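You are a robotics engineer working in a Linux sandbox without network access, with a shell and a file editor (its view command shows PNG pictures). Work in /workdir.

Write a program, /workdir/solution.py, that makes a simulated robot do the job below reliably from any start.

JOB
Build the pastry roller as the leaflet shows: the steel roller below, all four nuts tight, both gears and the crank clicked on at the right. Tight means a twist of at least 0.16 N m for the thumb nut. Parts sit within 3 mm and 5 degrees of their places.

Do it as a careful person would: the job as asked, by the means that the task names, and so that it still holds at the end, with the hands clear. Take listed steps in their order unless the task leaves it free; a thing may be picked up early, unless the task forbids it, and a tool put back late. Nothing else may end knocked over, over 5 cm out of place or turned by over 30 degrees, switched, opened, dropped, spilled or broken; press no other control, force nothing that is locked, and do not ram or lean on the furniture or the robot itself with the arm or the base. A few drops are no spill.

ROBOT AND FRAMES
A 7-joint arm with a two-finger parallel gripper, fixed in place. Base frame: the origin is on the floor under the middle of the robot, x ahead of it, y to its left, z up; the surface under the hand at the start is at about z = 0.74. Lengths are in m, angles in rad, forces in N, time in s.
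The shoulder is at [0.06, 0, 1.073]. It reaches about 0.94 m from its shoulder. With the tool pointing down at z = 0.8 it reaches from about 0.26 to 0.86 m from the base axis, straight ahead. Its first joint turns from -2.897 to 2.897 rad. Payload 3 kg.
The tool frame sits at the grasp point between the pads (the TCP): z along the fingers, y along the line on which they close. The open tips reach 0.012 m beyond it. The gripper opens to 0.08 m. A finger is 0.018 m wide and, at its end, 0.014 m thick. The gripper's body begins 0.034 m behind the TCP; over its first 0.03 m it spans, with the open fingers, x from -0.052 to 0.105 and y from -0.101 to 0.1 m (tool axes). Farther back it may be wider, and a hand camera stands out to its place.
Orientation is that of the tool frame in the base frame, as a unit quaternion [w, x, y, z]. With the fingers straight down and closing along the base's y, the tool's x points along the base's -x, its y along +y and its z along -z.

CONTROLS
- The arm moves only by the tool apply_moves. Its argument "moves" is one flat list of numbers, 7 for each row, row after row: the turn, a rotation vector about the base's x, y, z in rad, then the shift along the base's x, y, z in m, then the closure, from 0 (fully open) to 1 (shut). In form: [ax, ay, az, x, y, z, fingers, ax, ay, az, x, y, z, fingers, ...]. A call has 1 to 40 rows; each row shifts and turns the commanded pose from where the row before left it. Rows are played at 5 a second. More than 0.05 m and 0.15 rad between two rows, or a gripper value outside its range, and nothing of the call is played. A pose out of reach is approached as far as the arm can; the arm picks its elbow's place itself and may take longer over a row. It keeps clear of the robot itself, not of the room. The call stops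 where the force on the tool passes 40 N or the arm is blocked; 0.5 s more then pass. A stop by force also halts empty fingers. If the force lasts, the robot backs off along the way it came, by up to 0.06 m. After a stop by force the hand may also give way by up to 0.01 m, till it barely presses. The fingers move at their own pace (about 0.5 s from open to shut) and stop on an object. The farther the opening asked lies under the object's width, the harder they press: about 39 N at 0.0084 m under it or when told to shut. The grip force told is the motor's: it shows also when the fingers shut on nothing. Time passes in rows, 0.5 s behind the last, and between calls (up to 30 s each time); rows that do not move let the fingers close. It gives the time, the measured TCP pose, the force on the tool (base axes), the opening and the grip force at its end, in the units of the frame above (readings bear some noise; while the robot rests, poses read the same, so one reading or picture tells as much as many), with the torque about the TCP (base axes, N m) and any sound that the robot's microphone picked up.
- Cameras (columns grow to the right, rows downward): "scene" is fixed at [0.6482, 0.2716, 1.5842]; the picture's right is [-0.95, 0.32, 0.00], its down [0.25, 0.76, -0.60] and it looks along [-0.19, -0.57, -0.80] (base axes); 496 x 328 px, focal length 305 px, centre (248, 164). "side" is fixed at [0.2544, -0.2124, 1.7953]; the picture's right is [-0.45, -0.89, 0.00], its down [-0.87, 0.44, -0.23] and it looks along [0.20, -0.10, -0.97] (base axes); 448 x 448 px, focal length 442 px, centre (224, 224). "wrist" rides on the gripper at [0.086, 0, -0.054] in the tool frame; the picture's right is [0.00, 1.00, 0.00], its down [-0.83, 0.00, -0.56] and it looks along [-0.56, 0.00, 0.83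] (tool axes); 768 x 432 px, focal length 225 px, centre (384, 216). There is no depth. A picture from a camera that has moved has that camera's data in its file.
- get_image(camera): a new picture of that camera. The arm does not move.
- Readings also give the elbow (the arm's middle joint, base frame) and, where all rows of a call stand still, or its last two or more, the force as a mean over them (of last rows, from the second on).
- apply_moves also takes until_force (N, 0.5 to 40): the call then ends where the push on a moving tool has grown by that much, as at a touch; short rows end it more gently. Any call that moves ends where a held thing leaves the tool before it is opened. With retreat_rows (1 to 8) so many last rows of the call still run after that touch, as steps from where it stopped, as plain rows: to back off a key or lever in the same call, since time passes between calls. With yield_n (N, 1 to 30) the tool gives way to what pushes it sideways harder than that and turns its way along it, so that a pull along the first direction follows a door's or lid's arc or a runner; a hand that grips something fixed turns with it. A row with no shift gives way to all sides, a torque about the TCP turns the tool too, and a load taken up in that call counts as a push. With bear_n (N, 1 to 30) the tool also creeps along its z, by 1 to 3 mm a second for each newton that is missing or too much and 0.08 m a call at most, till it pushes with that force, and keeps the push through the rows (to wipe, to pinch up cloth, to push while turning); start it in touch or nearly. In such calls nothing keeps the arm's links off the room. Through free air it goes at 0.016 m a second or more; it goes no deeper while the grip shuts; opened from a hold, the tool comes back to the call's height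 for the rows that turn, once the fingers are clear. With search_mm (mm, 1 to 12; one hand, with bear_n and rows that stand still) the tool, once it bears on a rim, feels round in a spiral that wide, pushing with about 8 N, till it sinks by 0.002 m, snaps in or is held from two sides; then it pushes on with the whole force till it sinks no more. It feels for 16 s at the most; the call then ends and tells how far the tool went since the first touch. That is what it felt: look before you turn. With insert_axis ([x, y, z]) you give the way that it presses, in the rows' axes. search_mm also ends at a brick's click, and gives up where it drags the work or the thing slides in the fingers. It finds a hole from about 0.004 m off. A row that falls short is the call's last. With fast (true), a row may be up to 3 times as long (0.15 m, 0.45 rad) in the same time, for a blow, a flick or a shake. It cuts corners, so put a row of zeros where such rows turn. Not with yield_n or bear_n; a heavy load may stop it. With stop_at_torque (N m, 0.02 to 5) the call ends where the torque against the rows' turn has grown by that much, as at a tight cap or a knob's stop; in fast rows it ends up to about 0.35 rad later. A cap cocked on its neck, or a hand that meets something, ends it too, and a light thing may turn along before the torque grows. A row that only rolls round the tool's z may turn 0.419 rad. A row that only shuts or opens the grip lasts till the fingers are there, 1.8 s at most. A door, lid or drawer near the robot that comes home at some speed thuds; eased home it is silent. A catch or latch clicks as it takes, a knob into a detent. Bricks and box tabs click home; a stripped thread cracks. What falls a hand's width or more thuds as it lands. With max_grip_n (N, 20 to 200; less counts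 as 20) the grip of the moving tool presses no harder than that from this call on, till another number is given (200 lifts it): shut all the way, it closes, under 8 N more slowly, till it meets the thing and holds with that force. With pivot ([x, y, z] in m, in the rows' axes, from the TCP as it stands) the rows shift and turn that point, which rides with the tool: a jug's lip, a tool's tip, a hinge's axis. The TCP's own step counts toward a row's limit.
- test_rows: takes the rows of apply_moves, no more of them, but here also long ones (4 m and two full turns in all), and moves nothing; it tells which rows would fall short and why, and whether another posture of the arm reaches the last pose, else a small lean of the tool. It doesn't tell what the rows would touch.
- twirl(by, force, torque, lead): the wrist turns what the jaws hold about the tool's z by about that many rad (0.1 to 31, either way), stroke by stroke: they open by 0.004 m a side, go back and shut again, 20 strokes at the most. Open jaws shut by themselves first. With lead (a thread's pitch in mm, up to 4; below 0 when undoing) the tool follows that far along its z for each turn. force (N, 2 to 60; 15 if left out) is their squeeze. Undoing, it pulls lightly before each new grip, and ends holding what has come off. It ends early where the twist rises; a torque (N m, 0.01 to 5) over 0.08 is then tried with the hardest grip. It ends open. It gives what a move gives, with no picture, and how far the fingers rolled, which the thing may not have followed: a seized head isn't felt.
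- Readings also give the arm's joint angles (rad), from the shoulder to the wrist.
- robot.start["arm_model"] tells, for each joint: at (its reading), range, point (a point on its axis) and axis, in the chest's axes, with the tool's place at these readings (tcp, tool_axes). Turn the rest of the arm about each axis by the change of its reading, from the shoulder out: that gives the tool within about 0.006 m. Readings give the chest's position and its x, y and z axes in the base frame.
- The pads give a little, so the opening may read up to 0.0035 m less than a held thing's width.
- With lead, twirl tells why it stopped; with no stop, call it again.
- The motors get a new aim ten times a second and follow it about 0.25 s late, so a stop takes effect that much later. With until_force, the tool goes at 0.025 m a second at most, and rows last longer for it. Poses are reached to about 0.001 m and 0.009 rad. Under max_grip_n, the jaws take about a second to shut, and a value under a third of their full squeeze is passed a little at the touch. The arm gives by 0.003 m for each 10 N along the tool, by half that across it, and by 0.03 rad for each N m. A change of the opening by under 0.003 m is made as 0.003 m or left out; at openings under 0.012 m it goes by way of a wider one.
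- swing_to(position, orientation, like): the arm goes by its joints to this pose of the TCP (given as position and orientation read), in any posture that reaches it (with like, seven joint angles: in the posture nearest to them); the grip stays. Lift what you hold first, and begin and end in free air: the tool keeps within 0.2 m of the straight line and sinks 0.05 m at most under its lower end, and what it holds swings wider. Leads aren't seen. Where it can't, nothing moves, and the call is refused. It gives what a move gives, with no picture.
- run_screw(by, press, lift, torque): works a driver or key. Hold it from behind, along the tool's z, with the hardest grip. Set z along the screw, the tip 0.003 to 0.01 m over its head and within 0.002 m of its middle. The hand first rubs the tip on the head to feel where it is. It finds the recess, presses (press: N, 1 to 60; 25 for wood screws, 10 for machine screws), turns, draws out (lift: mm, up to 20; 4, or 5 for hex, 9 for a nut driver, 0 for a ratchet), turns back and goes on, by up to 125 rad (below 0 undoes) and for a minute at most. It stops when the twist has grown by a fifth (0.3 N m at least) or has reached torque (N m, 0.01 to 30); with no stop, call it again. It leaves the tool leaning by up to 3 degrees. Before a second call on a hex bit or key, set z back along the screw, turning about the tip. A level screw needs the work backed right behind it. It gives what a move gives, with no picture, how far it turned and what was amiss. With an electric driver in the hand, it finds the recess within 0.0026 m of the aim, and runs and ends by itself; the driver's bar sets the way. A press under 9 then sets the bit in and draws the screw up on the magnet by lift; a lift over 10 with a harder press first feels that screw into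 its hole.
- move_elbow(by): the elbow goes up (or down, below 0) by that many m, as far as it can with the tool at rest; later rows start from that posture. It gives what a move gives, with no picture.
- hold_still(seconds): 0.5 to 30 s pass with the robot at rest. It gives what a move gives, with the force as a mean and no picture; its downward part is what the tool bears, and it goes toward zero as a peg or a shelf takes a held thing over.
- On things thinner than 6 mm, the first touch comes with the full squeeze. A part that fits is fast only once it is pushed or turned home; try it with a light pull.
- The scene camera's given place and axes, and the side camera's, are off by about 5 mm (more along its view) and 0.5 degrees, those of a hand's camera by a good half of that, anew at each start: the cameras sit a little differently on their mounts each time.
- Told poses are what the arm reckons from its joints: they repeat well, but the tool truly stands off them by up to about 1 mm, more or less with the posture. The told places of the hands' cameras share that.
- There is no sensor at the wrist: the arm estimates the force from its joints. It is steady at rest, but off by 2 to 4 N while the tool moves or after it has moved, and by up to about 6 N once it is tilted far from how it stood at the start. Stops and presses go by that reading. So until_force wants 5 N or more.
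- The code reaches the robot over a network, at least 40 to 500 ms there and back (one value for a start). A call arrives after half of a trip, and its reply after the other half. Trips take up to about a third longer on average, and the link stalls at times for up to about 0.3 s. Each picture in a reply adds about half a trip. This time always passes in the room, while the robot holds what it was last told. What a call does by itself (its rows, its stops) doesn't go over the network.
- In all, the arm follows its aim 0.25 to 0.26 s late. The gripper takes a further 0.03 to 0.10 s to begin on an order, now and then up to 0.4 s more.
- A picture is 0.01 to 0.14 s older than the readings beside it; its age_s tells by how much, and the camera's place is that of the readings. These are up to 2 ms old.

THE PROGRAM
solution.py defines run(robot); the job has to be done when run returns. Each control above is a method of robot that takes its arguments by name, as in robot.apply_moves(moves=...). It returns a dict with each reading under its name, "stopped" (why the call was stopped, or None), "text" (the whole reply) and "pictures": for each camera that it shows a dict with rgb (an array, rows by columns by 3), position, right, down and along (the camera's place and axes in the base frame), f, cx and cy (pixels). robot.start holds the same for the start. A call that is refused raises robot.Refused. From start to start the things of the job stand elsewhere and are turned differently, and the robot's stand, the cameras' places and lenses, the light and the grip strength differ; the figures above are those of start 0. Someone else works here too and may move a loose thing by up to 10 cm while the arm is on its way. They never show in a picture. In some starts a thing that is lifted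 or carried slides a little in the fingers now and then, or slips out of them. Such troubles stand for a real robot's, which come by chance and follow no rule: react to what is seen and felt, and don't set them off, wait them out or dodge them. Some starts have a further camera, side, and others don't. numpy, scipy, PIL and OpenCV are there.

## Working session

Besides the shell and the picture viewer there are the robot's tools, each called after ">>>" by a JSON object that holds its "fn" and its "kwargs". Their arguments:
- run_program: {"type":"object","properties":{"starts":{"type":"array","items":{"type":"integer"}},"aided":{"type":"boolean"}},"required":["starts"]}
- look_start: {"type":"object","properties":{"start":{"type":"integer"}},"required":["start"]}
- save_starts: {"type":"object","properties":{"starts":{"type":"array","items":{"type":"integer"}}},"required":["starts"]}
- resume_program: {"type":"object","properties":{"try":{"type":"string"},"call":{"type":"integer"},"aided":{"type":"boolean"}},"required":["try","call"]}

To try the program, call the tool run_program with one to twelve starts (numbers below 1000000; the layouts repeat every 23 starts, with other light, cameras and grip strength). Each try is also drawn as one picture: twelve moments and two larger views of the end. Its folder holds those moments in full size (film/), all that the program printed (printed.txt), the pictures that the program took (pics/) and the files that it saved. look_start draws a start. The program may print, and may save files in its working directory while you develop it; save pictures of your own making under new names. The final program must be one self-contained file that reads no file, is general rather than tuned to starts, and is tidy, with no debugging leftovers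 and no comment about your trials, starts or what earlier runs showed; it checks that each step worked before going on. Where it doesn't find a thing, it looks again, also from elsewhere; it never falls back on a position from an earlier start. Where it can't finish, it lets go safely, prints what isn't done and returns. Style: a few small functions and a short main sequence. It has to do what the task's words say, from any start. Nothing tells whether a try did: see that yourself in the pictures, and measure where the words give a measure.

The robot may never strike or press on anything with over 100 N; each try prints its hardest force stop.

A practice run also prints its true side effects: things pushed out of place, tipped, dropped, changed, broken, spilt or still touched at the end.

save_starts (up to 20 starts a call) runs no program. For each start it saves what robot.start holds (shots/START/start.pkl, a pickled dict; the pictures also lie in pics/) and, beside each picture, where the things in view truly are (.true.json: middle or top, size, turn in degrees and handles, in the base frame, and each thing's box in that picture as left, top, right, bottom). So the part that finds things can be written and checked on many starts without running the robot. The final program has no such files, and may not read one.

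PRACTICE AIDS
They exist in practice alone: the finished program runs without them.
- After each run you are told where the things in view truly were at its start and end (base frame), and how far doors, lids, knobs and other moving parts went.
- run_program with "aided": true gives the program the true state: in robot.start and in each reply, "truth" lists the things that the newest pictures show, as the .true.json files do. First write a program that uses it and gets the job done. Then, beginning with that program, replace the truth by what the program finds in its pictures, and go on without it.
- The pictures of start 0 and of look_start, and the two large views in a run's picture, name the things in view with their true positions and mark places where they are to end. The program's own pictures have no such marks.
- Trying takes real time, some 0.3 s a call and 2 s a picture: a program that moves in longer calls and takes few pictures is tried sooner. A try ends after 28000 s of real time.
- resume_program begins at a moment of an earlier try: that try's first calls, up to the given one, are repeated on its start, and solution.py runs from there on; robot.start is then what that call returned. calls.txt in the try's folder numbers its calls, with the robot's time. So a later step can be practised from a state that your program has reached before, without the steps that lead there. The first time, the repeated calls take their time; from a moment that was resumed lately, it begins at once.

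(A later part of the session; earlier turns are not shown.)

View /workdir/tmp/a.png

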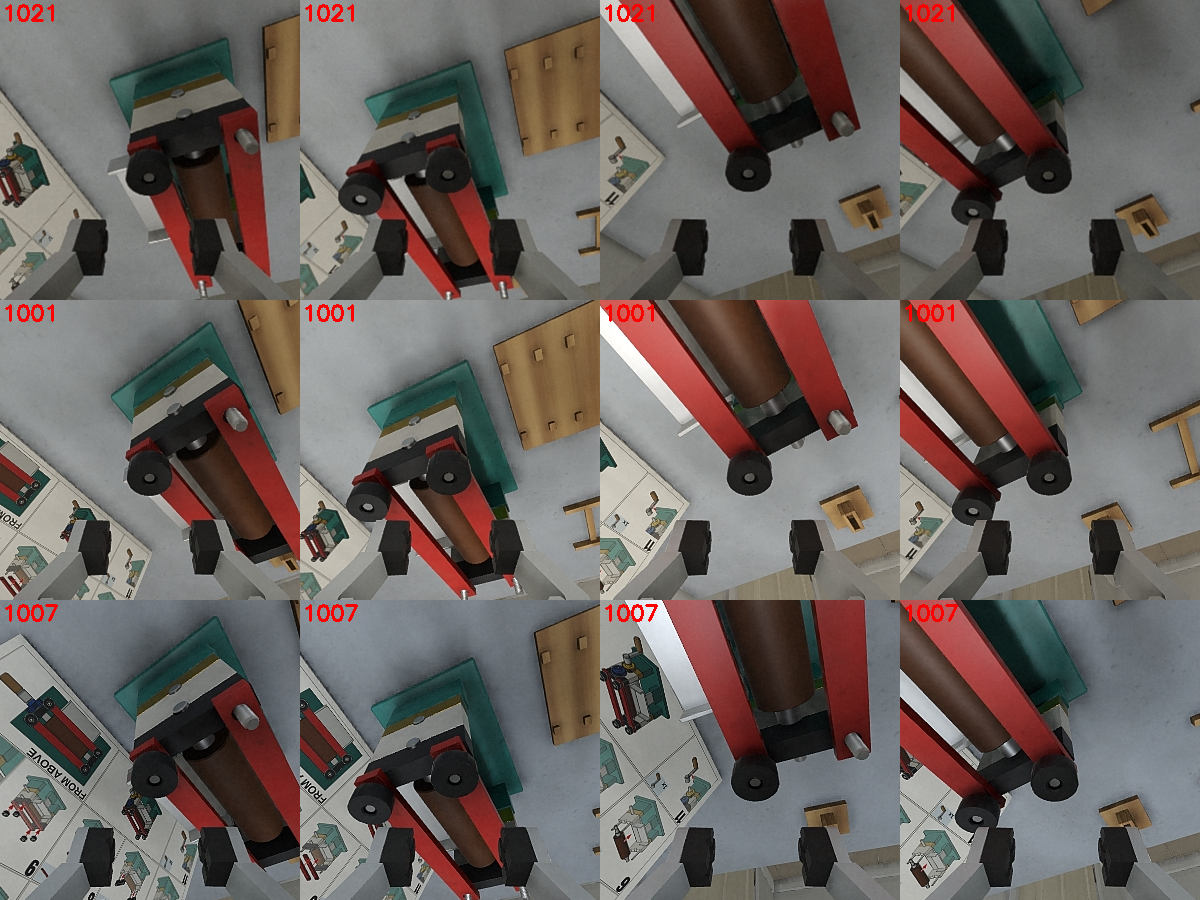

